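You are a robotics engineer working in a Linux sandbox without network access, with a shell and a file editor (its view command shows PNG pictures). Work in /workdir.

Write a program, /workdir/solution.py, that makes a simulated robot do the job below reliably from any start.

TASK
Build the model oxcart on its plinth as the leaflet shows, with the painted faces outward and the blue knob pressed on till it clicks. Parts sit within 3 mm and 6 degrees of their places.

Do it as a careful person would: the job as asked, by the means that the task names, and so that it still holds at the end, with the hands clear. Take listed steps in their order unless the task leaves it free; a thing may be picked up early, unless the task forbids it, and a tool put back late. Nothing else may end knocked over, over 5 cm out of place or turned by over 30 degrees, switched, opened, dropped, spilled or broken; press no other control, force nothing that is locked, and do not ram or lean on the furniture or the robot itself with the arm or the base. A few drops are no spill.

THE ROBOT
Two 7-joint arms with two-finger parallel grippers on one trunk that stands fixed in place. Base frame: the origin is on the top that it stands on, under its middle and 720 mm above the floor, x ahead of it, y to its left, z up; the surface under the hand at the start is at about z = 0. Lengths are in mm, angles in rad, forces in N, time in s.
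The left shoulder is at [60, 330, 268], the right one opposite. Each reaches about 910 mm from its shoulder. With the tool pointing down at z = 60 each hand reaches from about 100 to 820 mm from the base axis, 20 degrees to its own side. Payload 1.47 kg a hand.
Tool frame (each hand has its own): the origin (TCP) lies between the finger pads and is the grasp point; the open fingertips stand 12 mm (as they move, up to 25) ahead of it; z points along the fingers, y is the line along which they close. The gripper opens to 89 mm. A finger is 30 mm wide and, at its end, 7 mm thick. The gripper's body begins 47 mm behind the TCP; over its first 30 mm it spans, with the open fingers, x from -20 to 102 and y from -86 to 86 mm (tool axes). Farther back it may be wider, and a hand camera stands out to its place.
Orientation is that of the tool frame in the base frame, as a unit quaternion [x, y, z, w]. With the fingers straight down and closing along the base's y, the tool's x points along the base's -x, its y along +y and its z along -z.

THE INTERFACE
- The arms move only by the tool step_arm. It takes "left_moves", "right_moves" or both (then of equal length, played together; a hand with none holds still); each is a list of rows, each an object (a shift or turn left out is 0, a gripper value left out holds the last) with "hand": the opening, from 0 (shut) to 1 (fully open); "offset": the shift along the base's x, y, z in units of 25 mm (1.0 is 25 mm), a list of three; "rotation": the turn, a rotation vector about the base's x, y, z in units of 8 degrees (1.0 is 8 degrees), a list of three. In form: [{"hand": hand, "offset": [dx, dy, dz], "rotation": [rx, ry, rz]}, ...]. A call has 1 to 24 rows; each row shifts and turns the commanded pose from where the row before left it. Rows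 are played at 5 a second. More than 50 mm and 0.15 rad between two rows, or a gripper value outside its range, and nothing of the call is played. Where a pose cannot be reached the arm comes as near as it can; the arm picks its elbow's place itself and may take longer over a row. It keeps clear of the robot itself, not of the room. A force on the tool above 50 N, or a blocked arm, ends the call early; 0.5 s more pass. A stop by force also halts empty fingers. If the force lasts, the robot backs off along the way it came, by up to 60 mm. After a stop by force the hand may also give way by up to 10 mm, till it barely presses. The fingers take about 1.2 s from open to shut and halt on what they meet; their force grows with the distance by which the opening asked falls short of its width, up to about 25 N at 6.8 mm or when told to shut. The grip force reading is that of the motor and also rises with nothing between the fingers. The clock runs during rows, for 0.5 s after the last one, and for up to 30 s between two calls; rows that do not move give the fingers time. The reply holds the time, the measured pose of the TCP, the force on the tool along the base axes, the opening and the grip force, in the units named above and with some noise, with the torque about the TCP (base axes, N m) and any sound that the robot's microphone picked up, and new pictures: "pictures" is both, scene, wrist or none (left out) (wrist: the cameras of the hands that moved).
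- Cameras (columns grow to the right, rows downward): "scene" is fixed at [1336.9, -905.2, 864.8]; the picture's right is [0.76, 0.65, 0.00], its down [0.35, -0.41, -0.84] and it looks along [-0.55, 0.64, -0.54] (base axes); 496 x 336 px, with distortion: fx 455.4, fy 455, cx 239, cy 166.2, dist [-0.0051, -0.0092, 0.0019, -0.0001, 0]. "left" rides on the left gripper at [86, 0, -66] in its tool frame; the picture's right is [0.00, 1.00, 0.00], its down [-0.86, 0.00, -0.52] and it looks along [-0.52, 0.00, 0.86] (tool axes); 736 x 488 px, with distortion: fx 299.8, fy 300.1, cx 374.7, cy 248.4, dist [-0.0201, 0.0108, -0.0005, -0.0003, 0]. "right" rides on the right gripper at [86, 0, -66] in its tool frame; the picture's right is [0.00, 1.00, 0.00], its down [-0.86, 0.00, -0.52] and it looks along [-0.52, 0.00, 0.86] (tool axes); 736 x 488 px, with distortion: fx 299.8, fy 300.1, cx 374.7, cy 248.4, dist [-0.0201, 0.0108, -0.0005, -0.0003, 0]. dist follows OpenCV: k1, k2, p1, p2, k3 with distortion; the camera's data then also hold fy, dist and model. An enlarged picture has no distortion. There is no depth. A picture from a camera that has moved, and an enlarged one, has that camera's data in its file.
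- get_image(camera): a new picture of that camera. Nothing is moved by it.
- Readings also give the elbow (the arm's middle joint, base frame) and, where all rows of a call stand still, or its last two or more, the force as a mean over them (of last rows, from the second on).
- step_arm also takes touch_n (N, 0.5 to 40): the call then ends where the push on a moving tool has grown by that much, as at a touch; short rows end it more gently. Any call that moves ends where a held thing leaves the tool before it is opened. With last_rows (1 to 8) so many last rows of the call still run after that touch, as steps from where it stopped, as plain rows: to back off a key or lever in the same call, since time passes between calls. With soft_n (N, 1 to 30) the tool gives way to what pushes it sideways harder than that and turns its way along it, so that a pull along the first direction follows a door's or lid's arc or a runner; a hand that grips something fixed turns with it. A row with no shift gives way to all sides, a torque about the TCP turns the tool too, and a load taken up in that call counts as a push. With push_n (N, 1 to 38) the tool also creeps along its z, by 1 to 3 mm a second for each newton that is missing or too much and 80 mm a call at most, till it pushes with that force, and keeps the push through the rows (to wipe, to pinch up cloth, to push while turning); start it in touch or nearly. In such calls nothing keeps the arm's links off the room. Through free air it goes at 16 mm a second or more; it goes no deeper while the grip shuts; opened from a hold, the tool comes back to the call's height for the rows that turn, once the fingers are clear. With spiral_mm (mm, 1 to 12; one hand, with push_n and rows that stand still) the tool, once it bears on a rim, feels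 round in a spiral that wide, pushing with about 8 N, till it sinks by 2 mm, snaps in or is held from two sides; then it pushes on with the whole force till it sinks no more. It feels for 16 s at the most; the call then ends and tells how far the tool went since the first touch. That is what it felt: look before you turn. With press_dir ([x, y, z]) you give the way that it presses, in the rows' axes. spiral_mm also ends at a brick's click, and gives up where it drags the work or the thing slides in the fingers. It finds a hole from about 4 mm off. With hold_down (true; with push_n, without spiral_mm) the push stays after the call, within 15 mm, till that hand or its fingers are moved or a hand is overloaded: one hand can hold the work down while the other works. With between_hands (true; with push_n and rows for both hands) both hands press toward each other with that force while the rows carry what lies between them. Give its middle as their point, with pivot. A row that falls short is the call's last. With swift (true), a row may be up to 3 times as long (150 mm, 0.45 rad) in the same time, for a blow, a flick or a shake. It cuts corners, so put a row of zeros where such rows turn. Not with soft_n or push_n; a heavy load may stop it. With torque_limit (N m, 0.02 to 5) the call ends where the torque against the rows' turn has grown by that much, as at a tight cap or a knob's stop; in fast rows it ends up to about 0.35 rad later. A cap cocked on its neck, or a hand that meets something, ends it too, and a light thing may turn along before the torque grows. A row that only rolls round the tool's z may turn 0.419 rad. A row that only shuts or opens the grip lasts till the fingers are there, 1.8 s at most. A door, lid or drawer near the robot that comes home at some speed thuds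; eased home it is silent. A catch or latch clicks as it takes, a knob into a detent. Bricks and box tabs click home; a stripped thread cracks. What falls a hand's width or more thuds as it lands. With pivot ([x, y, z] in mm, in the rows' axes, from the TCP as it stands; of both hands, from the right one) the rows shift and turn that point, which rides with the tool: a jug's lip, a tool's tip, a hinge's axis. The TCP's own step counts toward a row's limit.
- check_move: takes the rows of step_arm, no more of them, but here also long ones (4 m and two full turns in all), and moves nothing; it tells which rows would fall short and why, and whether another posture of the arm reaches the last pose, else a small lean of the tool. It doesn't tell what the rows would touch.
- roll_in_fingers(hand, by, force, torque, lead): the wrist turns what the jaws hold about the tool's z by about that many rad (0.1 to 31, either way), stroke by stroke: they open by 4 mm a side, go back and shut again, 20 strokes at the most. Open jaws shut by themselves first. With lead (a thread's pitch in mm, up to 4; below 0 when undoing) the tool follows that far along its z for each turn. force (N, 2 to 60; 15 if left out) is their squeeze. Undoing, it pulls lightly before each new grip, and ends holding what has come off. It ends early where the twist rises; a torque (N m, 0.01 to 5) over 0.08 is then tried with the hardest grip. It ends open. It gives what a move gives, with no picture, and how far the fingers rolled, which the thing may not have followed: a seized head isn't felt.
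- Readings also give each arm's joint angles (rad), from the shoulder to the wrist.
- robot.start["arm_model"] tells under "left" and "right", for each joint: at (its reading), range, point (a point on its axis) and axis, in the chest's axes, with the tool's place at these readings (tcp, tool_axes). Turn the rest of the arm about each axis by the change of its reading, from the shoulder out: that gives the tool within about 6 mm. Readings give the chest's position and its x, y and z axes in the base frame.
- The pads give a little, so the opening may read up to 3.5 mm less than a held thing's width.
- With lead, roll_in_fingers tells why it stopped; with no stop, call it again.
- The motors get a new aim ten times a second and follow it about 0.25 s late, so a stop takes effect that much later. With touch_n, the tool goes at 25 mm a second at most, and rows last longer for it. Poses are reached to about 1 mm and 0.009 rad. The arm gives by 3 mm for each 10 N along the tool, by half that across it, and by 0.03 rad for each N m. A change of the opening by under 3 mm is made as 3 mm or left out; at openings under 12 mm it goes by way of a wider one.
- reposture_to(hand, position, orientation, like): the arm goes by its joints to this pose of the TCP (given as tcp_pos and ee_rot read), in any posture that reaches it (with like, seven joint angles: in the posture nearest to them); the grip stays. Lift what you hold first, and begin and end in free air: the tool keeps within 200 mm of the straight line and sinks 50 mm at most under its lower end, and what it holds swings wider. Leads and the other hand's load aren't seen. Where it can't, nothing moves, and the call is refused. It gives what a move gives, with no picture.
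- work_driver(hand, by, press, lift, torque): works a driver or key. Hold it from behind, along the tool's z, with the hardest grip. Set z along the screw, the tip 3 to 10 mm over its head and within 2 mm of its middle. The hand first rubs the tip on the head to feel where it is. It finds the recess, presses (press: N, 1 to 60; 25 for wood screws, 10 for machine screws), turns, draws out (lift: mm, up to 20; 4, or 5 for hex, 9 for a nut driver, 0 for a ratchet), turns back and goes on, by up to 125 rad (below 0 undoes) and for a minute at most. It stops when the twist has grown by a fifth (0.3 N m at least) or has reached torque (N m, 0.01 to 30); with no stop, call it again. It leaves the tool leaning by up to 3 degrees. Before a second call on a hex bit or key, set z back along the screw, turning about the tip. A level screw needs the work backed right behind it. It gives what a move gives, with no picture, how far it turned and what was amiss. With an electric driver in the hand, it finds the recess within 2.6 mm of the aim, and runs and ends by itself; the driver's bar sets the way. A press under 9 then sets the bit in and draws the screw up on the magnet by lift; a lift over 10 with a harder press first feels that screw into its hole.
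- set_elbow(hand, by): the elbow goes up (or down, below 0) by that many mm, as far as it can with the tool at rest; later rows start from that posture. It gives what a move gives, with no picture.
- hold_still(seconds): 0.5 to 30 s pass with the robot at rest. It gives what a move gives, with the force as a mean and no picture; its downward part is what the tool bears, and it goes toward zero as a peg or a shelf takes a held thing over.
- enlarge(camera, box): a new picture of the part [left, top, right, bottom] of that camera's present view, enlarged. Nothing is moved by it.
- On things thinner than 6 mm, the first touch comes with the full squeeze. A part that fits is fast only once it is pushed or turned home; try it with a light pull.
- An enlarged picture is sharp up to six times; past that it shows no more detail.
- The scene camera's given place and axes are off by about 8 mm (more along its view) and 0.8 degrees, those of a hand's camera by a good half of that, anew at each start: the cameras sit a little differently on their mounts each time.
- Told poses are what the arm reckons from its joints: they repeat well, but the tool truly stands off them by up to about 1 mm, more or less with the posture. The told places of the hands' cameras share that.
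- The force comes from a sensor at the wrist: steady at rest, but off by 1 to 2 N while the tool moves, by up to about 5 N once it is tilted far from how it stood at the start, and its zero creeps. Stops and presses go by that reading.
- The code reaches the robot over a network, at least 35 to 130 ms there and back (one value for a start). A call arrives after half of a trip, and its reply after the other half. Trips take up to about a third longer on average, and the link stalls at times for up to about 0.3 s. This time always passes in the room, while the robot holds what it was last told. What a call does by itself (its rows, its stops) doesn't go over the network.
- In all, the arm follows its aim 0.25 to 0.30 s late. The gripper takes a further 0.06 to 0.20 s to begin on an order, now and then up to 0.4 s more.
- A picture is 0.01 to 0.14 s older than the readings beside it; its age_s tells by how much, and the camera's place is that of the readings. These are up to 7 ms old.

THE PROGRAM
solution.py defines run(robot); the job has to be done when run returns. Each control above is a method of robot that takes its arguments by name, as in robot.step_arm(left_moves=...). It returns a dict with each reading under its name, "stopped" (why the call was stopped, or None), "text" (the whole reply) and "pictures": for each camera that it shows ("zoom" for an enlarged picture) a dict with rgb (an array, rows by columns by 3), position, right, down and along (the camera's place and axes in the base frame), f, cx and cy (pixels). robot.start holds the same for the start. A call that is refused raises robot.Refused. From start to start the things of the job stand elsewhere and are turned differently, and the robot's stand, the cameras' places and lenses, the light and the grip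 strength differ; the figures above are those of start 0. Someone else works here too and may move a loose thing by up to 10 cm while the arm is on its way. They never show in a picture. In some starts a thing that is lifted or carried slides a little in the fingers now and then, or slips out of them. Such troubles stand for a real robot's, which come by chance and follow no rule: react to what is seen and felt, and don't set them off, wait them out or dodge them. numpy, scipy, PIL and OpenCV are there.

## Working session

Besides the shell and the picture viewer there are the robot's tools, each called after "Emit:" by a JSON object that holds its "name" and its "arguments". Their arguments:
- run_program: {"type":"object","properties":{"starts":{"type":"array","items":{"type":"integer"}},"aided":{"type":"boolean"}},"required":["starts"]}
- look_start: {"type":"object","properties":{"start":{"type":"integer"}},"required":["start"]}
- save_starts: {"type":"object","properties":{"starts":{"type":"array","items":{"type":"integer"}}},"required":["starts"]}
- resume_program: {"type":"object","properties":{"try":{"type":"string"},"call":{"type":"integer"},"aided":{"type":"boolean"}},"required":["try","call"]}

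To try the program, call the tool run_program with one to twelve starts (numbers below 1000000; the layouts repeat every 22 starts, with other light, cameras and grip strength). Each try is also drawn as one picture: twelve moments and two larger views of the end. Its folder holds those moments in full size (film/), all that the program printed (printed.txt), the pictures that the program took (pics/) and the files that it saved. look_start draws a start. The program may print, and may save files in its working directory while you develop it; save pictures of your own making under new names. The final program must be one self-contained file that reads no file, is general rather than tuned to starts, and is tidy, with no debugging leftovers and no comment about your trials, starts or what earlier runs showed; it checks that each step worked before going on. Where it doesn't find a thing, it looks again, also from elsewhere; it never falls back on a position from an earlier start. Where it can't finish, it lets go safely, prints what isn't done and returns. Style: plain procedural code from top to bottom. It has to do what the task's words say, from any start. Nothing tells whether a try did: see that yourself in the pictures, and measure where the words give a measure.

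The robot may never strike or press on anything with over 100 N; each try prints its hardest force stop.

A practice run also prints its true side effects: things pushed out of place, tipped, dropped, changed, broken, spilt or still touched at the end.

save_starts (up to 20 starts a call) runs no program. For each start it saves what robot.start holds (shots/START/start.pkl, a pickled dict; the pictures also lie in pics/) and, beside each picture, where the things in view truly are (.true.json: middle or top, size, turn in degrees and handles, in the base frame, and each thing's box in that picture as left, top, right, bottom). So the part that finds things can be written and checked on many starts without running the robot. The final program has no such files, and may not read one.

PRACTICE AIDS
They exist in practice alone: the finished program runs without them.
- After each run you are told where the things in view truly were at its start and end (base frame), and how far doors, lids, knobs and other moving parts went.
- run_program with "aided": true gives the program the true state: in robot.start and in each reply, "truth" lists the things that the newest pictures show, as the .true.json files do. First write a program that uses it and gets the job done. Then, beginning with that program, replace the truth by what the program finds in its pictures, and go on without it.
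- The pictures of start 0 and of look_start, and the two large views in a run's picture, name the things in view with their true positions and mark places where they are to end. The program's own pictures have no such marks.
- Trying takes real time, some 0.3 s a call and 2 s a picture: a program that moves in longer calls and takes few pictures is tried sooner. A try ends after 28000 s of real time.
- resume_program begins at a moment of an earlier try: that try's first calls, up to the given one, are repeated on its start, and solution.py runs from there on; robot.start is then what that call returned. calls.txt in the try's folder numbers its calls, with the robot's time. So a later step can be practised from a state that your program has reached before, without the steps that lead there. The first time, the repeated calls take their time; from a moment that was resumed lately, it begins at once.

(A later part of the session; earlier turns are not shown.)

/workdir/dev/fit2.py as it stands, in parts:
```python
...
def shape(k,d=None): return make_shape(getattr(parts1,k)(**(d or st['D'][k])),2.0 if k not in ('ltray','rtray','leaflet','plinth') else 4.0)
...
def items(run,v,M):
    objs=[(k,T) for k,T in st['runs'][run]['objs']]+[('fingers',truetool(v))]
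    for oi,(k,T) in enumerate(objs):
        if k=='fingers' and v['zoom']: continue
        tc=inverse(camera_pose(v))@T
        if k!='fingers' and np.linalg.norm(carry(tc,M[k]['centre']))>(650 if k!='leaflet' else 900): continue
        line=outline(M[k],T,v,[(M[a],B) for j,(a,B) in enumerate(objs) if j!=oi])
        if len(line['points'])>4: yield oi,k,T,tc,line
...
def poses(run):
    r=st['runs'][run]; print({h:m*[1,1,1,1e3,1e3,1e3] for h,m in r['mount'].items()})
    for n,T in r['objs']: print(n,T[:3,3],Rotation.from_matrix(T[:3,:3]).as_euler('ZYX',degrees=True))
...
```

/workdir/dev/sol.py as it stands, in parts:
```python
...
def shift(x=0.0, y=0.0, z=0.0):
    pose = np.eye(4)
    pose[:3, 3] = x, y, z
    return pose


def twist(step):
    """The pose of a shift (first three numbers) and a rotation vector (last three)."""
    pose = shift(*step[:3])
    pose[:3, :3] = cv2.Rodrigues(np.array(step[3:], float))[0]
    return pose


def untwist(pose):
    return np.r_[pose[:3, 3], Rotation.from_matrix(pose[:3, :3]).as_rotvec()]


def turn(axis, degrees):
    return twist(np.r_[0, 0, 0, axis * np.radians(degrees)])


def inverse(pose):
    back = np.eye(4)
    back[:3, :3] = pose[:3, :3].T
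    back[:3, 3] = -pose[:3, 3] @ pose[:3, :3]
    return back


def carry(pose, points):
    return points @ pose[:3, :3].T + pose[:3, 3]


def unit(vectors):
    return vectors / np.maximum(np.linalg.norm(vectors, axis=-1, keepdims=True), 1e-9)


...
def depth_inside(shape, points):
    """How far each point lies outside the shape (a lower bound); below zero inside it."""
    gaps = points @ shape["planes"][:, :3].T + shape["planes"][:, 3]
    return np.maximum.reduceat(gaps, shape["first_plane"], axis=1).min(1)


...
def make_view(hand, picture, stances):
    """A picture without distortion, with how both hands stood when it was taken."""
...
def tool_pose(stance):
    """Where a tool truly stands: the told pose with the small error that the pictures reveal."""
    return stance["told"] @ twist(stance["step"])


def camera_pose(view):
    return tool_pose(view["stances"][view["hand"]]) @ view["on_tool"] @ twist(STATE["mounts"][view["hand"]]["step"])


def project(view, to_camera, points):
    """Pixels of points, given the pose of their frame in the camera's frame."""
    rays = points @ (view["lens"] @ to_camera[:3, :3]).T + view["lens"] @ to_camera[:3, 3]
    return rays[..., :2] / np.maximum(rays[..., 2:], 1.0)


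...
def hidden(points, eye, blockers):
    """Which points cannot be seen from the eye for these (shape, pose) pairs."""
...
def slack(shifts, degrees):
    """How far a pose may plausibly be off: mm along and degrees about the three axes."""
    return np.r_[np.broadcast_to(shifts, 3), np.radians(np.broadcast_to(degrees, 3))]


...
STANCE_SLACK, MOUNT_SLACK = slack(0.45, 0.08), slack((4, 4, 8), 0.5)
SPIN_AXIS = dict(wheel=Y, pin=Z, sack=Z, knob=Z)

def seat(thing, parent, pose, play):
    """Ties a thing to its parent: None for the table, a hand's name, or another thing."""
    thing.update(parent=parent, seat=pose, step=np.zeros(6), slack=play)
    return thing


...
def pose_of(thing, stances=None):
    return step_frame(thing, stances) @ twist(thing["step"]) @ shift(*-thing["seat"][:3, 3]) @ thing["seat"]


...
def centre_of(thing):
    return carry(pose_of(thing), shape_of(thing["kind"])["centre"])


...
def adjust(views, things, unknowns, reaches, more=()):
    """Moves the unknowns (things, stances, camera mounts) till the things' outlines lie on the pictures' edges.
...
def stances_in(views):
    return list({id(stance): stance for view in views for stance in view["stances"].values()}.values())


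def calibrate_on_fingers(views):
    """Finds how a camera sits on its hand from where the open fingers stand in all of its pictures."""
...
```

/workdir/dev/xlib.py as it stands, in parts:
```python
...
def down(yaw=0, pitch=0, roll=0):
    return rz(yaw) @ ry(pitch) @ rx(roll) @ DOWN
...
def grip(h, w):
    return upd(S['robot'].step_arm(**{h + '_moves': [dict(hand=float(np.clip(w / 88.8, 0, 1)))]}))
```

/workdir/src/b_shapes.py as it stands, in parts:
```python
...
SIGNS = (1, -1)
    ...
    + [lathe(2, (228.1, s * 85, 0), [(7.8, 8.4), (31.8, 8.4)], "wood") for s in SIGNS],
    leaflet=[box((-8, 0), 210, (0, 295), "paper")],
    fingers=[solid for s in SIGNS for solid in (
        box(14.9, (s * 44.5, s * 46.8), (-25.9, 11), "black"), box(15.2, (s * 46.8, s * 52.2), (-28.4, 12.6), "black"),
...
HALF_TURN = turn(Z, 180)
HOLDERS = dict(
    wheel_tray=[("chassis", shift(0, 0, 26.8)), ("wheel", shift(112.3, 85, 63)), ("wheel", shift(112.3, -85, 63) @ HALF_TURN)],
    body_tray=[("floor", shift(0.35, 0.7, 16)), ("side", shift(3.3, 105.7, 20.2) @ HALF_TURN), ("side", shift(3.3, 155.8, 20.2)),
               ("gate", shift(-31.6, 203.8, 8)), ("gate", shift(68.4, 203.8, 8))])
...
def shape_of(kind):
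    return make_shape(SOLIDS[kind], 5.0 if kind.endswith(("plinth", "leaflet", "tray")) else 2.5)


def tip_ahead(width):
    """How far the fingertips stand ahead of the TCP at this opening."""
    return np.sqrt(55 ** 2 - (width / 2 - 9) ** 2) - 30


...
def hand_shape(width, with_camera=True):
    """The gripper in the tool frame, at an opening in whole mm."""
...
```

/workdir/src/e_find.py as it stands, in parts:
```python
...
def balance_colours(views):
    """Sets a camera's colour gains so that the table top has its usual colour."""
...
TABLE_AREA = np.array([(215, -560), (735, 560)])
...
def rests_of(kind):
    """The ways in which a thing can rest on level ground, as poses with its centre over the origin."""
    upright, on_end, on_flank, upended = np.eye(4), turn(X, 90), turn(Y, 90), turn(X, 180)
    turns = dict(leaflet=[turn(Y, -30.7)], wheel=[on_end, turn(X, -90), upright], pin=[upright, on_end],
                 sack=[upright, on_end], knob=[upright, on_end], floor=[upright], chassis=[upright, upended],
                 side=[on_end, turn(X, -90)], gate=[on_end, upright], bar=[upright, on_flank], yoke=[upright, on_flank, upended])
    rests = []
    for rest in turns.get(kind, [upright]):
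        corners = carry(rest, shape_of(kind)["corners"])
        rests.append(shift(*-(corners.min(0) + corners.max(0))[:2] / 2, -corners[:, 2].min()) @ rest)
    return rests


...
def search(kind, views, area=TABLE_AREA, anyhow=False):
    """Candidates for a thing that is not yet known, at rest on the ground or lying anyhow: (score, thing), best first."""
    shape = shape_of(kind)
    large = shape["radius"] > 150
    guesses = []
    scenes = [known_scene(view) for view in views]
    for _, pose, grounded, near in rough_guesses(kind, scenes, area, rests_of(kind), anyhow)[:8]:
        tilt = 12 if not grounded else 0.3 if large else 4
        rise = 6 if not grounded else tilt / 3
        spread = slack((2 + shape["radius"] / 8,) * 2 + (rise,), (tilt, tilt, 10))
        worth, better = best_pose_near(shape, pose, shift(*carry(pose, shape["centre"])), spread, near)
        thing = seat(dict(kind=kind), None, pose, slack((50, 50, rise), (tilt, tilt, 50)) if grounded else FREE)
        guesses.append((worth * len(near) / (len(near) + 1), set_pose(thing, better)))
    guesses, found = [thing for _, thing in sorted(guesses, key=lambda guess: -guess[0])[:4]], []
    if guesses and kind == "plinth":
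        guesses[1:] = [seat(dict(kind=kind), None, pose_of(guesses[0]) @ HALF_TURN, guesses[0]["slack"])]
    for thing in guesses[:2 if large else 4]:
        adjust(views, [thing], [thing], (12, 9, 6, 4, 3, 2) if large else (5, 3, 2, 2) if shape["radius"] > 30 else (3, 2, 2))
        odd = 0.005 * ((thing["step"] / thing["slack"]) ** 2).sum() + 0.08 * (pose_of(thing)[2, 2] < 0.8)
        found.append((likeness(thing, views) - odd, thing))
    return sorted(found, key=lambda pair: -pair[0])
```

View /tmp/m.png

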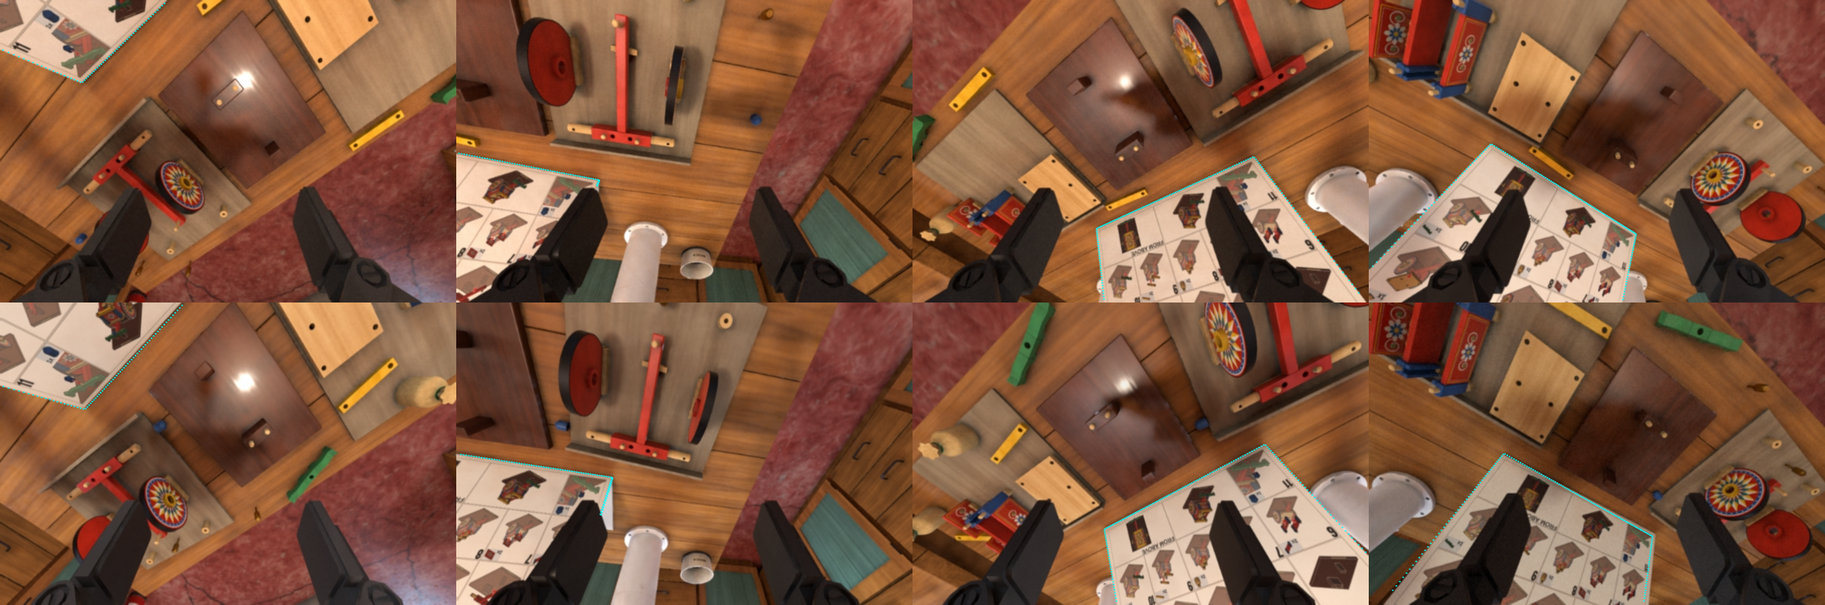

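```bash
cd /workdir; export OMP_NUM_THREADS=1; python - <<'E'
p='src/b_shapes.py'; s=open(p).read()
s=s.replace('''    leaflet=[box((-8, 0), 210, (0, 295), "paper")],
''','''    leaflet=[dict(corners=np.array([(x, s * half, z) for x, z in profile for s in SIGNS]), paint=paint, bevel=0.0) for half, profile, paint in (
        (210.0, ((0, 4), (-2, 3), (-152.6, 256.7), (-150.6, 257.7)), "paper"), (200.0, ((-6, 0), (-155, 0), (-155, 250)), "unseen"))],
''')
open(p,'w').write(s)
p='src/e_find.py'; s=open(p).read()
s=s.replace('dict(leaflet=[turn(Y, -30.7)], wheel=','dict(wheel=')
s=s.replace('''        adjust(views, [thing], [thing], (12, 9, 6, 4, 3, 2) if large else (5, 3, 2, 2) if shape["radius"] > 30 else (3, 2, 2))
''','''        adjust(views, [thing], [thing], [reach for reach in (30, 24, 18, 12, 9, 6, 4) if reach < shape["radius"] / 9] + [3, 2, 2])
''')
s=s.replace('''sack=[upright, on_end], knob=[upright, on_end], floor=[upright], chassis=[upright, upended],
                 side''','''sack=[upright, on_end], knob=[upright, on_end],
                 chassis=[upright, upended], side''').replace('''pin=[upright, on_end],
                 sack''','''pin=[upright, on_end], sack''')
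open(p,'w').write(s)
E
cat > src/f_arm.py <<'E'


# ---------------------------------------------------------------- moving the arms

WIDEST = 88.8
DOWN = turn(X, 180)


class Trouble(Exception):
    """Something went otherwise than planned; the text says what."""


def call(control, **arguments):
    """Uses one of the robot's controls and notes how the hands then stand."""
    try:
        reply = getattr(STATE["robot"], control)(**arguments)
    except STATE["robot"].Refused as refusal:
        raise Trouble(f"{control} was refused ({refusal})") from refusal
    note_readings(reply)
    return reply


def note_readings(reply):
    for hand in HANDS:
        if hand + "_tcp_pos" in reply:
            told = shift(*reply[hand + "_tcp_pos"])
            told[:3, :3] = Rotation.from_quat(reply[hand + "_ee_rot"]).as_matrix()
            error = STATE["stances"][hand]["step"] if hand in STATE["stances"] else np.zeros(6)
            STATE["stances"][hand] = dict(told=told, width=reply[hand + "_width"], step=error, slack=STANCE_SLACK,
                                          angles=np.array(reply[hand + "_joint angles"]), force=np.array(reply[hand + "_ft_force"]))


def tool(hand):
    return tool_pose(STATE["stances"][hand])


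def other(hand):
    return HANDS[hand == "left"]


def held_by(hand):
    return [thing for thing in STATE["things"] if thing["parent"] is hand]


def apart(first, second):
    """The distance (mm) and the angle (degrees) between two poses."""
    step = untwist(inverse(first) @ second)
    return np.linalg.norm(step[:3]), np.degrees(np.linalg.norm(step[3:]))


def between(start, goal, share):
    """The pose that lies so far along the straight way from one pose to another."""
    pose = start @ twist(share * untwist(inverse(start) @ goal))
    return pose


def arm_at(hand, angles):
    """The tool's pose at these joint angles, with each joint's axis and a point on it."""
    model = STATE["arms"][hand]
    pose, axes, points = STATE["chest"], [], []
    for axis, point, angle in zip(unit(np.array(model["axis"])), np.array(model["point"]), angles - model["at"]):
        axes.append(pose[:3, :3] @ axis)
        points.append(carry(pose, point))
        link = twist(np.r_[0, 0, 0, axis * angle])
        link[:3, 3] = point - link[:3, :3] @ point
        pose = pose @ link
    end = shift(*model["tcp"])
    end[:3, :3] = np.transpose(model["tool_axes"])
    return pose @ end, np.array(axes), np.array(points)


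def angles_for(hand, goal, like=None):
    """Joint angles that put the tool at a pose, with the elbow up or like the given ones; None where there are none."""
    model = STATE["arms"][hand]
    wrist = goal[:3, 3] - 200 * goal[:3, 2] - carry(STATE["chest"], np.array(model["point"][0]))
    if np.linalg.norm(wrist) > 730:
        return None
    angles = np.array([np.arctan2(wrist[1], wrist[0]) * model["axis"][0][2], 0.2, 0, 1.5, 0, 1.2, 0]) if like is None else like.copy()
    if like is None:
        pose, axes, _ = arm_at(hand, angles)
        angles[6] = axes[6] @ pose[:3, 2] * np.arctan2(goal[:3, 0] @ pose[:3, 1], goal[:3, 0] @ pose[:3, 0])
    free = [0, 1, 3, 4, 5, 6]
    for _ in range(30):
        pose, axes, points = arm_at(hand, angles)
        error = np.r_[(goal - pose)[:3, 3] / 300, cv2.Rodrigues(goal[:3, :3] @ pose[:3, :3].T)[0][:, 0]]
        if np.linalg.norm(error) < 2e-3:
            angles[6] = angles[6] if like is not None else (angles[6] + np.pi) % (2 * np.pi) - np.pi
            return angles if joint_room(hand, angles) > 0.03 else None
        rates = np.c_[np.cross(axes, pose[:3, 3] - points) / 300, axes][free].T
        change = np.linalg.solve(rates.T @ rates + 1e-3 * np.eye(6), rates.T @ error)
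        angles[free] += change / max(1, np.abs(change).max() / 0.4)
    return None


def joint_room(hand, angles):
    lowest, highest = np.transpose(STATE["arms"][hand]["range"])
    return min((angles - lowest).min(), (highest - angles).min())


def arm_spine(hand, angles):
    """Points along the middle of an arm, from its foot to its flange."""
    joints = arm_at(hand, angles)[2]
    joints = np.r_[[joints[0] * (1, 1, 0)], joints]
    return np.concatenate([np.linspace(a, b, int(np.linalg.norm(b - a) / 50) + 2)[1:] for a, b in zip(joints, joints[1:])])


def surroundings(hand, but=()):
    """What a hand has to keep clear of: points on the things and on the other hand, and the other arm's spine."""
    things = [thing for thing in STATE["things"] if thing["parent"] is not hand and not any(thing is left_out for left_out in but)]
    stance = STATE["stances"][other(hand)]
    clouds = [carry(pose_of(thing), shape_of(thing["kind"])["cloud"]) for thing in things]
    clouds.append(carry(tool_pose(stance), hand_shape(round(stance["width"]))["cloud"]))
    return dict(cloud=np.concatenate(clouds), spine=arm_spine(other(hand), stance["angles"]))


def gap_to(cloud, shape, pose, enough):
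    """How far a shape at a pose stays from these points and from the table and its bounds; at most enough."""
    corners = carry(pose, shape["corners"])
    near = cloud[((cloud > corners.min(0) - enough) & (cloud < corners.max(0) + enough)).all(1)]
    near = carry(inverse(pose), near)
    near = near[((near > shape["corners"].min(0) - enough) & (near < shape["corners"].max(0) + enough)).all(1)]
    return min(enough, corners[:, 2].min(), 680 - np.abs(corners[:, 1]).max(), depth_inside(shape, near).min(initial=enough))


def arm_gap(hand, angles, around):
    """How far an arm's links and its hand stay from the other arm, and its links from all else."""
    spine, pose = arm_spine(hand, angles), arm_at(hand, angles)[0]
    body = np.r_[spine, carry(pose, np.array([(0, 0, -100), (0, 0, -40), (60, 0, -90)]))]
    tall = around["cloud"][around["cloud"][:, 2] > spine[10:, 2].min() - 100][::3]
    return min(cdist(body, around["spine"]).min() - 120, spine[10:, 2].min() - 60, cdist(spine[10:], tall).min(initial=1e3) - 55)


def load_gap(hand, pose, around, enough):
    """How far a hand and what it holds would stay from all else, with the tool at this pose."""
    loads = [(hand_shape(round(STATE["stances"][hand]["width"])), np.eye(4))]
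    loads += [(shape_of(thing["kind"]), inverse(tool(hand)) @ pose_of(thing)) for thing in held_by(hand)]
    return min(gap_to(around["cloud"], shape, pose @ place, enough) for shape, place in loads)


def move(goals, pace=30.0, **options):
    """Moves hands straight to poses, by pace mm a row at most. Returns why it was stopped, or None."""
    steps = {}
    for hand, goal in goals.items():
        start = tool(hand)
        steps[hand] = np.r_[(goal - start)[:3, 3] / 25, np.degrees(untwist(goal @ inverse(start))[3:]) / 8]
    count = int(max(max(np.linalg.norm(step[:3]) * 25 / pace, np.linalg.norm(step[3:]) * 1.2) for step in steps.values())) + 1
    for first in range(0, count, 24):
        rows = {hand + "_moves": [dict(offset=list(step[:3] / count), rotation=list(step[3:] / count))] * min(24, count - first)
                for hand, step in steps.items()}
        stopped = call("step_arm", **rows, **options)["stopped"]
        if stopped:
            return stopped
    return None


def go(hand, goal, pace=30.0):
    stopped = move({hand: goal}, pace)
    if stopped or apart(tool(hand), goal)[0] > 8:
        raise Trouble(f"the {hand} hand did not get to its place ({stopped})")


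def settle(hand, goal, within=0.3):
    """Corrects a hand's pose till it rests at the goal."""
    for _ in range(4):
        call("hold_still", seconds=0.5)
        distance, angle = apart(tool(hand), goal)
        if distance < within and angle < within:
            break
        go(hand, goal, 8.0)


def set_width(hand, width):
    """Opens or shuts a gripper. Returns the opening that it then has."""
    if abs(STATE["stances"][hand]["width"] - width) > 1.5:
        call("step_arm", **{hand + "_moves": [dict(hand=float(min(width / WIDEST, 1)))]})
        call("hold_still", seconds=0.5)
    return STATE["stances"][hand]["width"]


def leg_is_clear(hand, start, goal, around, margin):
    """Whether the straight way between two poses keeps the margin, or at least as clear as its ends do."""
    distance, angle = apart(start, goal)
    gaps = [load_gap(hand, between(start, goal, share), around, margin) for share in np.linspace(0, 1, int(distance / 12 + angle / 6) + 2)]
    return min(gaps) >= min(gaps[0], gaps[-1]) - 1


def swing_is_clear(hand, first, last, around):
    """Whether an arm keeps well clear of everything while its joints turn from one posture to another."""
    for angles in np.linspace(first, last, int(np.abs((last - first) * (25, 25, 10, 20, 10, 10, 5)).max()) + 2):
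        if load_gap(hand, arm_at(hand, angles)[0], around, 18) < 18 or arm_gap(hand, angles, around) < 0:
            return False
    return True


def way_up(hand, pose, level, around, like=None):
    """A pose over the given one where the hand and its load clear this level, with its joint angles."""
    lowest = load_gap(hand, shift(0, -pose[1, 3], 0) @ pose, dict(cloud=np.zeros((0, 3))), 500)
    inward = unit((arm_spine(hand, STATE["stances"][hand]["angles"])[0] - pose[:3, 3]) * (1, 1, 0))
    for pulled in (0, 40, 90):
        raised = shift(*pulled * inward + max(level - lowest, 0) * Z) @ pose
        angles = angles_for(hand, raised, like)
        if angles is not None and leg_is_clear(hand, pose, raised, around, 12):
            return raised, angles
    return None


def travel(hand, goal):
    """Takes a hand through free air to a pose: up, across and down."""
    start, around, now = tool(hand), surroundings(hand), STATE["stances"][hand]["angles"]
    distance, angle = apart(start, goal)
    if distance < 120 and angle < 30 and angles_for(hand, goal, now) is not None and leg_is_clear(hand, start, goal, around, 12):
        return go(hand, goal)
    for level in (100, 150, 200, 270, 50, 350):
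        first, last = way_up(hand, start, level, around, now), way_up(hand, goal, level, around)
        if first and last and swing_is_clear(hand, first[1], last[1], around):
            if apart(start, first[0])[0] > 1:
                go(hand, first[0])
            STATE["stances"][hand] = dict(STATE["stances"][hand], step=np.zeros(6))
            reply = call("reposture_to", hand=hand, position=list(last[0][:3, 3]), like=list(last[1]),
                         orientation=list(Rotation.from_matrix(last[0][:3, :3]).as_quat()))
            if reply["stopped"]:
                raise Trouble(f"the {hand} arm was stopped on its way ({reply['stopped']})")
            return go(hand, goal) if apart(tool(hand), goal)[0] > 2 else None
    raise Trouble(f"there is no clear way for the {hand} hand")


def park(hand):
    """Takes a hand out of the other's way, to its own side."""
    side = 1 if hand == "left" else -1
    if tool(hand)[1, 3] * side < 470 or tool(hand)[2, 3] < 280:
        travel(hand, shift(330, side * 500, 300) @ turn(Z, -side * 90) @ DOWN)
E
cat > src/g_look.py <<'E'


# ---------------------------------------------------------------- looking

LOOSE_PARTS = ("yoke", "bar", "bar", "sack", "sack", "knob", "pin", "pin")
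SURVEY = [(470, 40, 220, 10), (480, 250, 270, -10), (500, 380, 215, 20), (610, 330, 130, -10),
          (450, 380, 350, 0), (500, 250, 90, -15), (470, 60, 35, 5), (620, 80, 160, -15)]
CONVINCING = 0.22


def look(hand, zoom_on=None):
    """A view from a hand's camera: all of it, or enlarged about a spot."""
    call("hold_still", seconds=0.5)
    view = make_view(hand, call("get_image", camera=hand)["pictures"][hand], STATE["stances"])
    if zoom_on is not None:
        size = np.array(view["rgb"].shape[1::-1])
        part = size * np.clip(100 / np.linalg.norm(camera_pose(view)[:3, 3] - zoom_on), 0.25, 0.6)
        corner = np.clip(project(view, inverse(camera_pose(view)), zoom_on) - part / 2, 0, size - part)
        view = make_view(hand, call("enlarge", camera=hand, box=[int(n) for n in (*corner, *corner + part)])["pictures"]["zoom"], STATE["stances"])
    return view


def viewpoint(spot, heading, lean, distance):
    """The tool pose whose camera sees a spot from this heading, lean and distance."""
    return shift(*spot) @ turn(Z, heading) @ turn(Y, lean - 20) @ DOWN @ shift(*-CAMERA_AT - distance * turn(Y, -20)[:3, 2])


def go_and_see(hand, spot, eyes, distances=(190, 250, 320)):
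    """Puts a free hand where its camera sees a spot, from a direction unlike those of the given eyes."""
    around, options = surroundings(hand), []
    blockers = [(shape_of(thing["kind"]), pose_of(thing)) for thing in STATE["things"]]
    blockers.append((hand_shape(round(STATE["stances"][other(hand)]["width"])), tool(other(hand))))
    targets = spot + 6 * np.r_[np.eye(3), -np.eye(3)[:2]]
    set_width(hand, WIDEST)
    for heading, lean, distance in itertools.product(range(0, 360, 30), (15, 35, 55), distances):
        pose = viewpoint(spot, heading, lean, distance)
        eye = carry(pose, CAMERA_AT)
        alike = max([(unit(eye - spot) @ unit(earlier - spot)) ** 2 for earlier in eyes], default=0)
        cost = 4 * max(alike - 0.3, 0) + 5 * hidden(targets, eye, blockers).mean() + distance / 150 + abs(lean - 35) / 100
        options.append((cost + apart(tool(hand), pose)[1] / 600, pose))
    for _, pose in sorted(options, key=lambda option: option[0]):
        angles = angles_for(hand, pose)
        if angles is not None and strain(hand, angles) < 1 and load_gap(hand, pose, around, 30) == 30 and arm_gap(hand, angles, around) > 15:
            try:
                travel(hand, pose)
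                return True
            except Trouble:
                continue
    return False


def views_of(spot, count, distances=(190, 250, 320)):
    """Views of a spot from several directions, by the free hand that is nearest to it."""
    hand = HANDS[int(spot[1] < 0)]
    hand = other(hand) if held_by(hand) else hand
    park(other(hand))
    views = []
    while len(views) < count and go_and_see(hand, spot, [camera_pose(view)[:3, 3] for view in views], distances):
        views.append(look(hand))
    return views


def survey_views():
    """Views of the whole table, each hand seeing its own half."""
    views = []
    for hand, side in zip(HANDS, SIGNS):
        park(other(hand))
        set_width(hand, WIDEST)
        for x, y, heading, tilt in SURVEY:
            try:
                travel(hand, viewpoint((x, side * y, 0), side * heading, 20 + tilt, 370))
                views.append(look(hand))
            except Trouble:
                continue
    return views


def find(kind, views, area=TABLE_AREA, anyhow=False):
    """A thing of this kind that is not yet known, or None. A doubtful one is looked at from nearer by."""
    tried = []
    for score, thing in search(kind, views, area, anyhow):
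        spot = centre_of(thing)
        if score > 1.5 * CONVINCING or score > CONVINCING and shape_of(kind)["radius"] > 150:
            return thing
        if score > -0.03 and all(np.linalg.norm(spot - earlier) > 30 for earlier in tried):
            tried.append(spot)
            reach = 15 + shape_of(kind)["radius"] / 2
            closer = views_of(spot, 3, (190, 250, 320) if reach < 70 else (370,))
            for score, thing in search(kind, closer, np.array([spot[:2] - reach, spot[:2] + reach]), reach < 70)[:1]:
                if score > CONVINCING:
                    return thing
    return None


def find_anywhere(kind, views):
    """Finds a thing in these views of the table or else in new ones, and adds it to the known things."""
    for attempt in range(3):
        thing = find(kind, views, anyhow=attempt > 0 and shape_of(kind)["radius"] < 150)
        if thing:
            STATE["things"].append(thing)
            return thing
        if attempt:
            break
        views = [view for spot in itertools.product((330, 620), (-420, -140, 140, 420)) for view in views_of(np.r_[spot, 0], 2, (300,))]
    raise Trouble(f"a {kind} is nowhere to be seen")


def survey():
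    """Learns how the cameras sit and where all things are."""
    views, fingers = survey_views(), []
    for hand in HANDS:
        own = [view for view in views if view["hand"] == hand]
        balance_colours(own)
        fingers.append(calibrate_on_fingers(own))
    for tray, parts in HOLDERS.items():
        holder = find_anywhere("full_" + tray, views)
        seat(holder, None, pose_of(holder), RESTING)["kind"] = tray
        STATE["things"] += [seat(dict(kind=kind), holder, place, slack((1.5, 1, 0.7), (2, 1, 1))) for kind, place in parts]
    STATE["built"]["plinth"] = find_anywhere("plinth", views)
    things = list(STATE["things"])
    adjust(views, things, things + stances_in(views) + list(STATE["mounts"].values()), (6, 4, 3, 2, 2), fingers)
    for kind in ("leaflet", *LOOSE_PARTS):
        find_anywhere(kind, views)


def find_again(thing, near):
    """Looks for a thing that is not where it was thought to be, first near a spot and then all over the table."""
    STATE["things"] = [known for known in STATE["things"] if known is not thing]
    views = views_of(np.r_[near[:2], 20], 3, (260, 320))
    area = np.clip([near[:2] - 170, near[:2] + 170], *TABLE_AREA)
    found = find(thing["kind"], views, area) or find(thing["kind"], views, area, True)
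    if found:
        STATE["things"].append(found)
    else:
        found = find_anywhere(thing["kind"], survey_views())
    thing.clear()
    thing.update(found)
    STATE["things"][-1] = thing
E
cat > src/h_plan.py <<'E'


# ---------------------------------------------------------------- choosing grips

BACK_OFF = 55.0
# For each part its holds: the point between the pads, the line of closing, the width there, and how poor a hold it is.
HOLDS = dict(
    chassis=[((42, 0, 3), Y, 16, 0), ((60, 0, 3), Y, 16, 1)],
    wheel=[((0, 0, 45), Y, 11.4, 0), ((0, 9.5, 0), X, 28, 3), ((0, -9, 0), X, 28, 3)],
    pin=[((0, 0, 31), Y, 12.8, 0)],
    side=[((x, 0, 44), Y, 7.6, abs(x) / 50) for x in (0, 25, -25)] + [((x, 0, 25.6), Z, 51.3, 3) for x in (0, 30, -30)],
    gate=[((0, 0, 49), Y, 6.4, 0), ((0, 0, 28.4), X, 77.4, 4)] + [((x, 0, 28.4), Z, 56.8, 3) for x in (0, 20, -20)],
    sack=[((0, 0, 70), Y, 27, 0), ((0, 0, 38), Y, 48, 2)],
    bar=[((0, y, 7), axis, width, abs(y) / 60) for y in (0, 25, -25) for axis, width in ((X, 16), (Z, 11.5))],
    yoke=[((0, 0, 16), X, 15.4, 0), ((0, 0, 14.6), Z, 14, 2)] + [((0, s * 32, 16), X, 15.4, 1) for s in SIGNS]
    + [((0, s * 40, 18), Z, 12.6, 3) for s in SIGNS],
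    knob=[((0, 0, 10), Y, 18.2, 0)])


@functools.lru_cache(None)
def symmetries(kind):
    """The turns that leave a part as it is."""
    if kind in SPIN_AXIS:
        return [turn(SPIN_AXIS[kind], angle) for angle in range(0, 360, 15)]
    return [np.eye(4)] if kind in ("chassis", "side") else [np.eye(4), HALF_TURN]


@functools.lru_cache(None)
def grips_of(kind):
    """The ways to take a part: each the tool's pose in the part's frame, the width, and a cost."""
    grips = []
    for (point, axis, width, cost), sign, pitch, depth, aside in itertools.product(HOLDS[kind], SIGNS, range(0, 360, 15), (13, 9, 5), (0, 7, -7)):
        ahead = -Z if axis[2] == 0 else Y
        frame = shift(*point)
        frame[:3, :3] = np.c_[np.cross(sign * axis, ahead), sign * axis, ahead]
        if sign > 0 or kind not in ("pin", "sack", "knob"):
            grips.append(dict(tool=frame @ turn(Y, pitch) @ shift(-aside, 0, depth - tip_ahead(width)), width=width,
                              cost=cost + ((13 - depth) / 8) ** 2 + abs(aside) / 14))
    return grips


def strain(hand, angles):
    """The cost of a posture: near a joint's end, with a straight wrist, or at full stretch."""
    if angles is None:
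        return np.inf
    joints = arm_at(hand, angles)[2]
    excess = ((0.3 - joint_room(hand, angles)) / 0.15, (0.3 - abs(angles[5])) / 0.2, (np.linalg.norm(joints[4] - joints[0]) - 610) / 20)
    return (np.maximum(excess, 0) ** 2).sum()


def lean_cost(pose):
    return (np.arccos(np.clip(-pose[2, 2], -1, 1)) / 0.6) ** 2


def stand_at(hand, kind, grip, pose, lead, around):
    """What it costs to stand in a grip on a part at this pose, and to come or go along the lead: (cost, opening)."""
    at = pose @ grip["tool"]
    shut, back = hand_shape(round(grip["width"])), at @ shift(0, 0, -BACK_OFF)
    cloud = np.r_[around["cloud"], carry(pose, shape_of(kind)["cloud"])]
    tight = gap_to(around["cloud"], shut, at, 4)
    if tight < 1 or gap_to(shape_of(kind)["cloud"], hand_shape(round(grip["width"] + 3)), grip["tool"] + shift(0, 0, 1e3) - np.eye(4), 1) < -1e9:
        return np.inf, None
    postures = [angles_for(hand, where) for where in (at, back, shift(*lead) @ at)]
    cost = max(strain(hand, angles) for angles in postures)
    if cost == np.inf or arm_gap(hand, postures[0], around) < 5:
        return np.inf, None
    tight = min([tight] + [gap_to(around["cloud"], shut, shift(*share * lead) @ at, 4) for share in (0.2, 0.5, 1)])
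    options = []
    for spare in (18, 12, 7):
        opening = min(grip["width"] + spare, WIDEST)
        gap = min(gap_to(cloud, hand_shape(round(opening)), between(at, back, share), min(tight, 4)) for share in (0, 0.25, 0.55, 1))
        options.append((cost + (18 - spare) / 20 + (4 - gap) ** 2 / 3 if gap >= 1 else np.inf, opening))
    return min(options)
E
```

```text
(no output)
```

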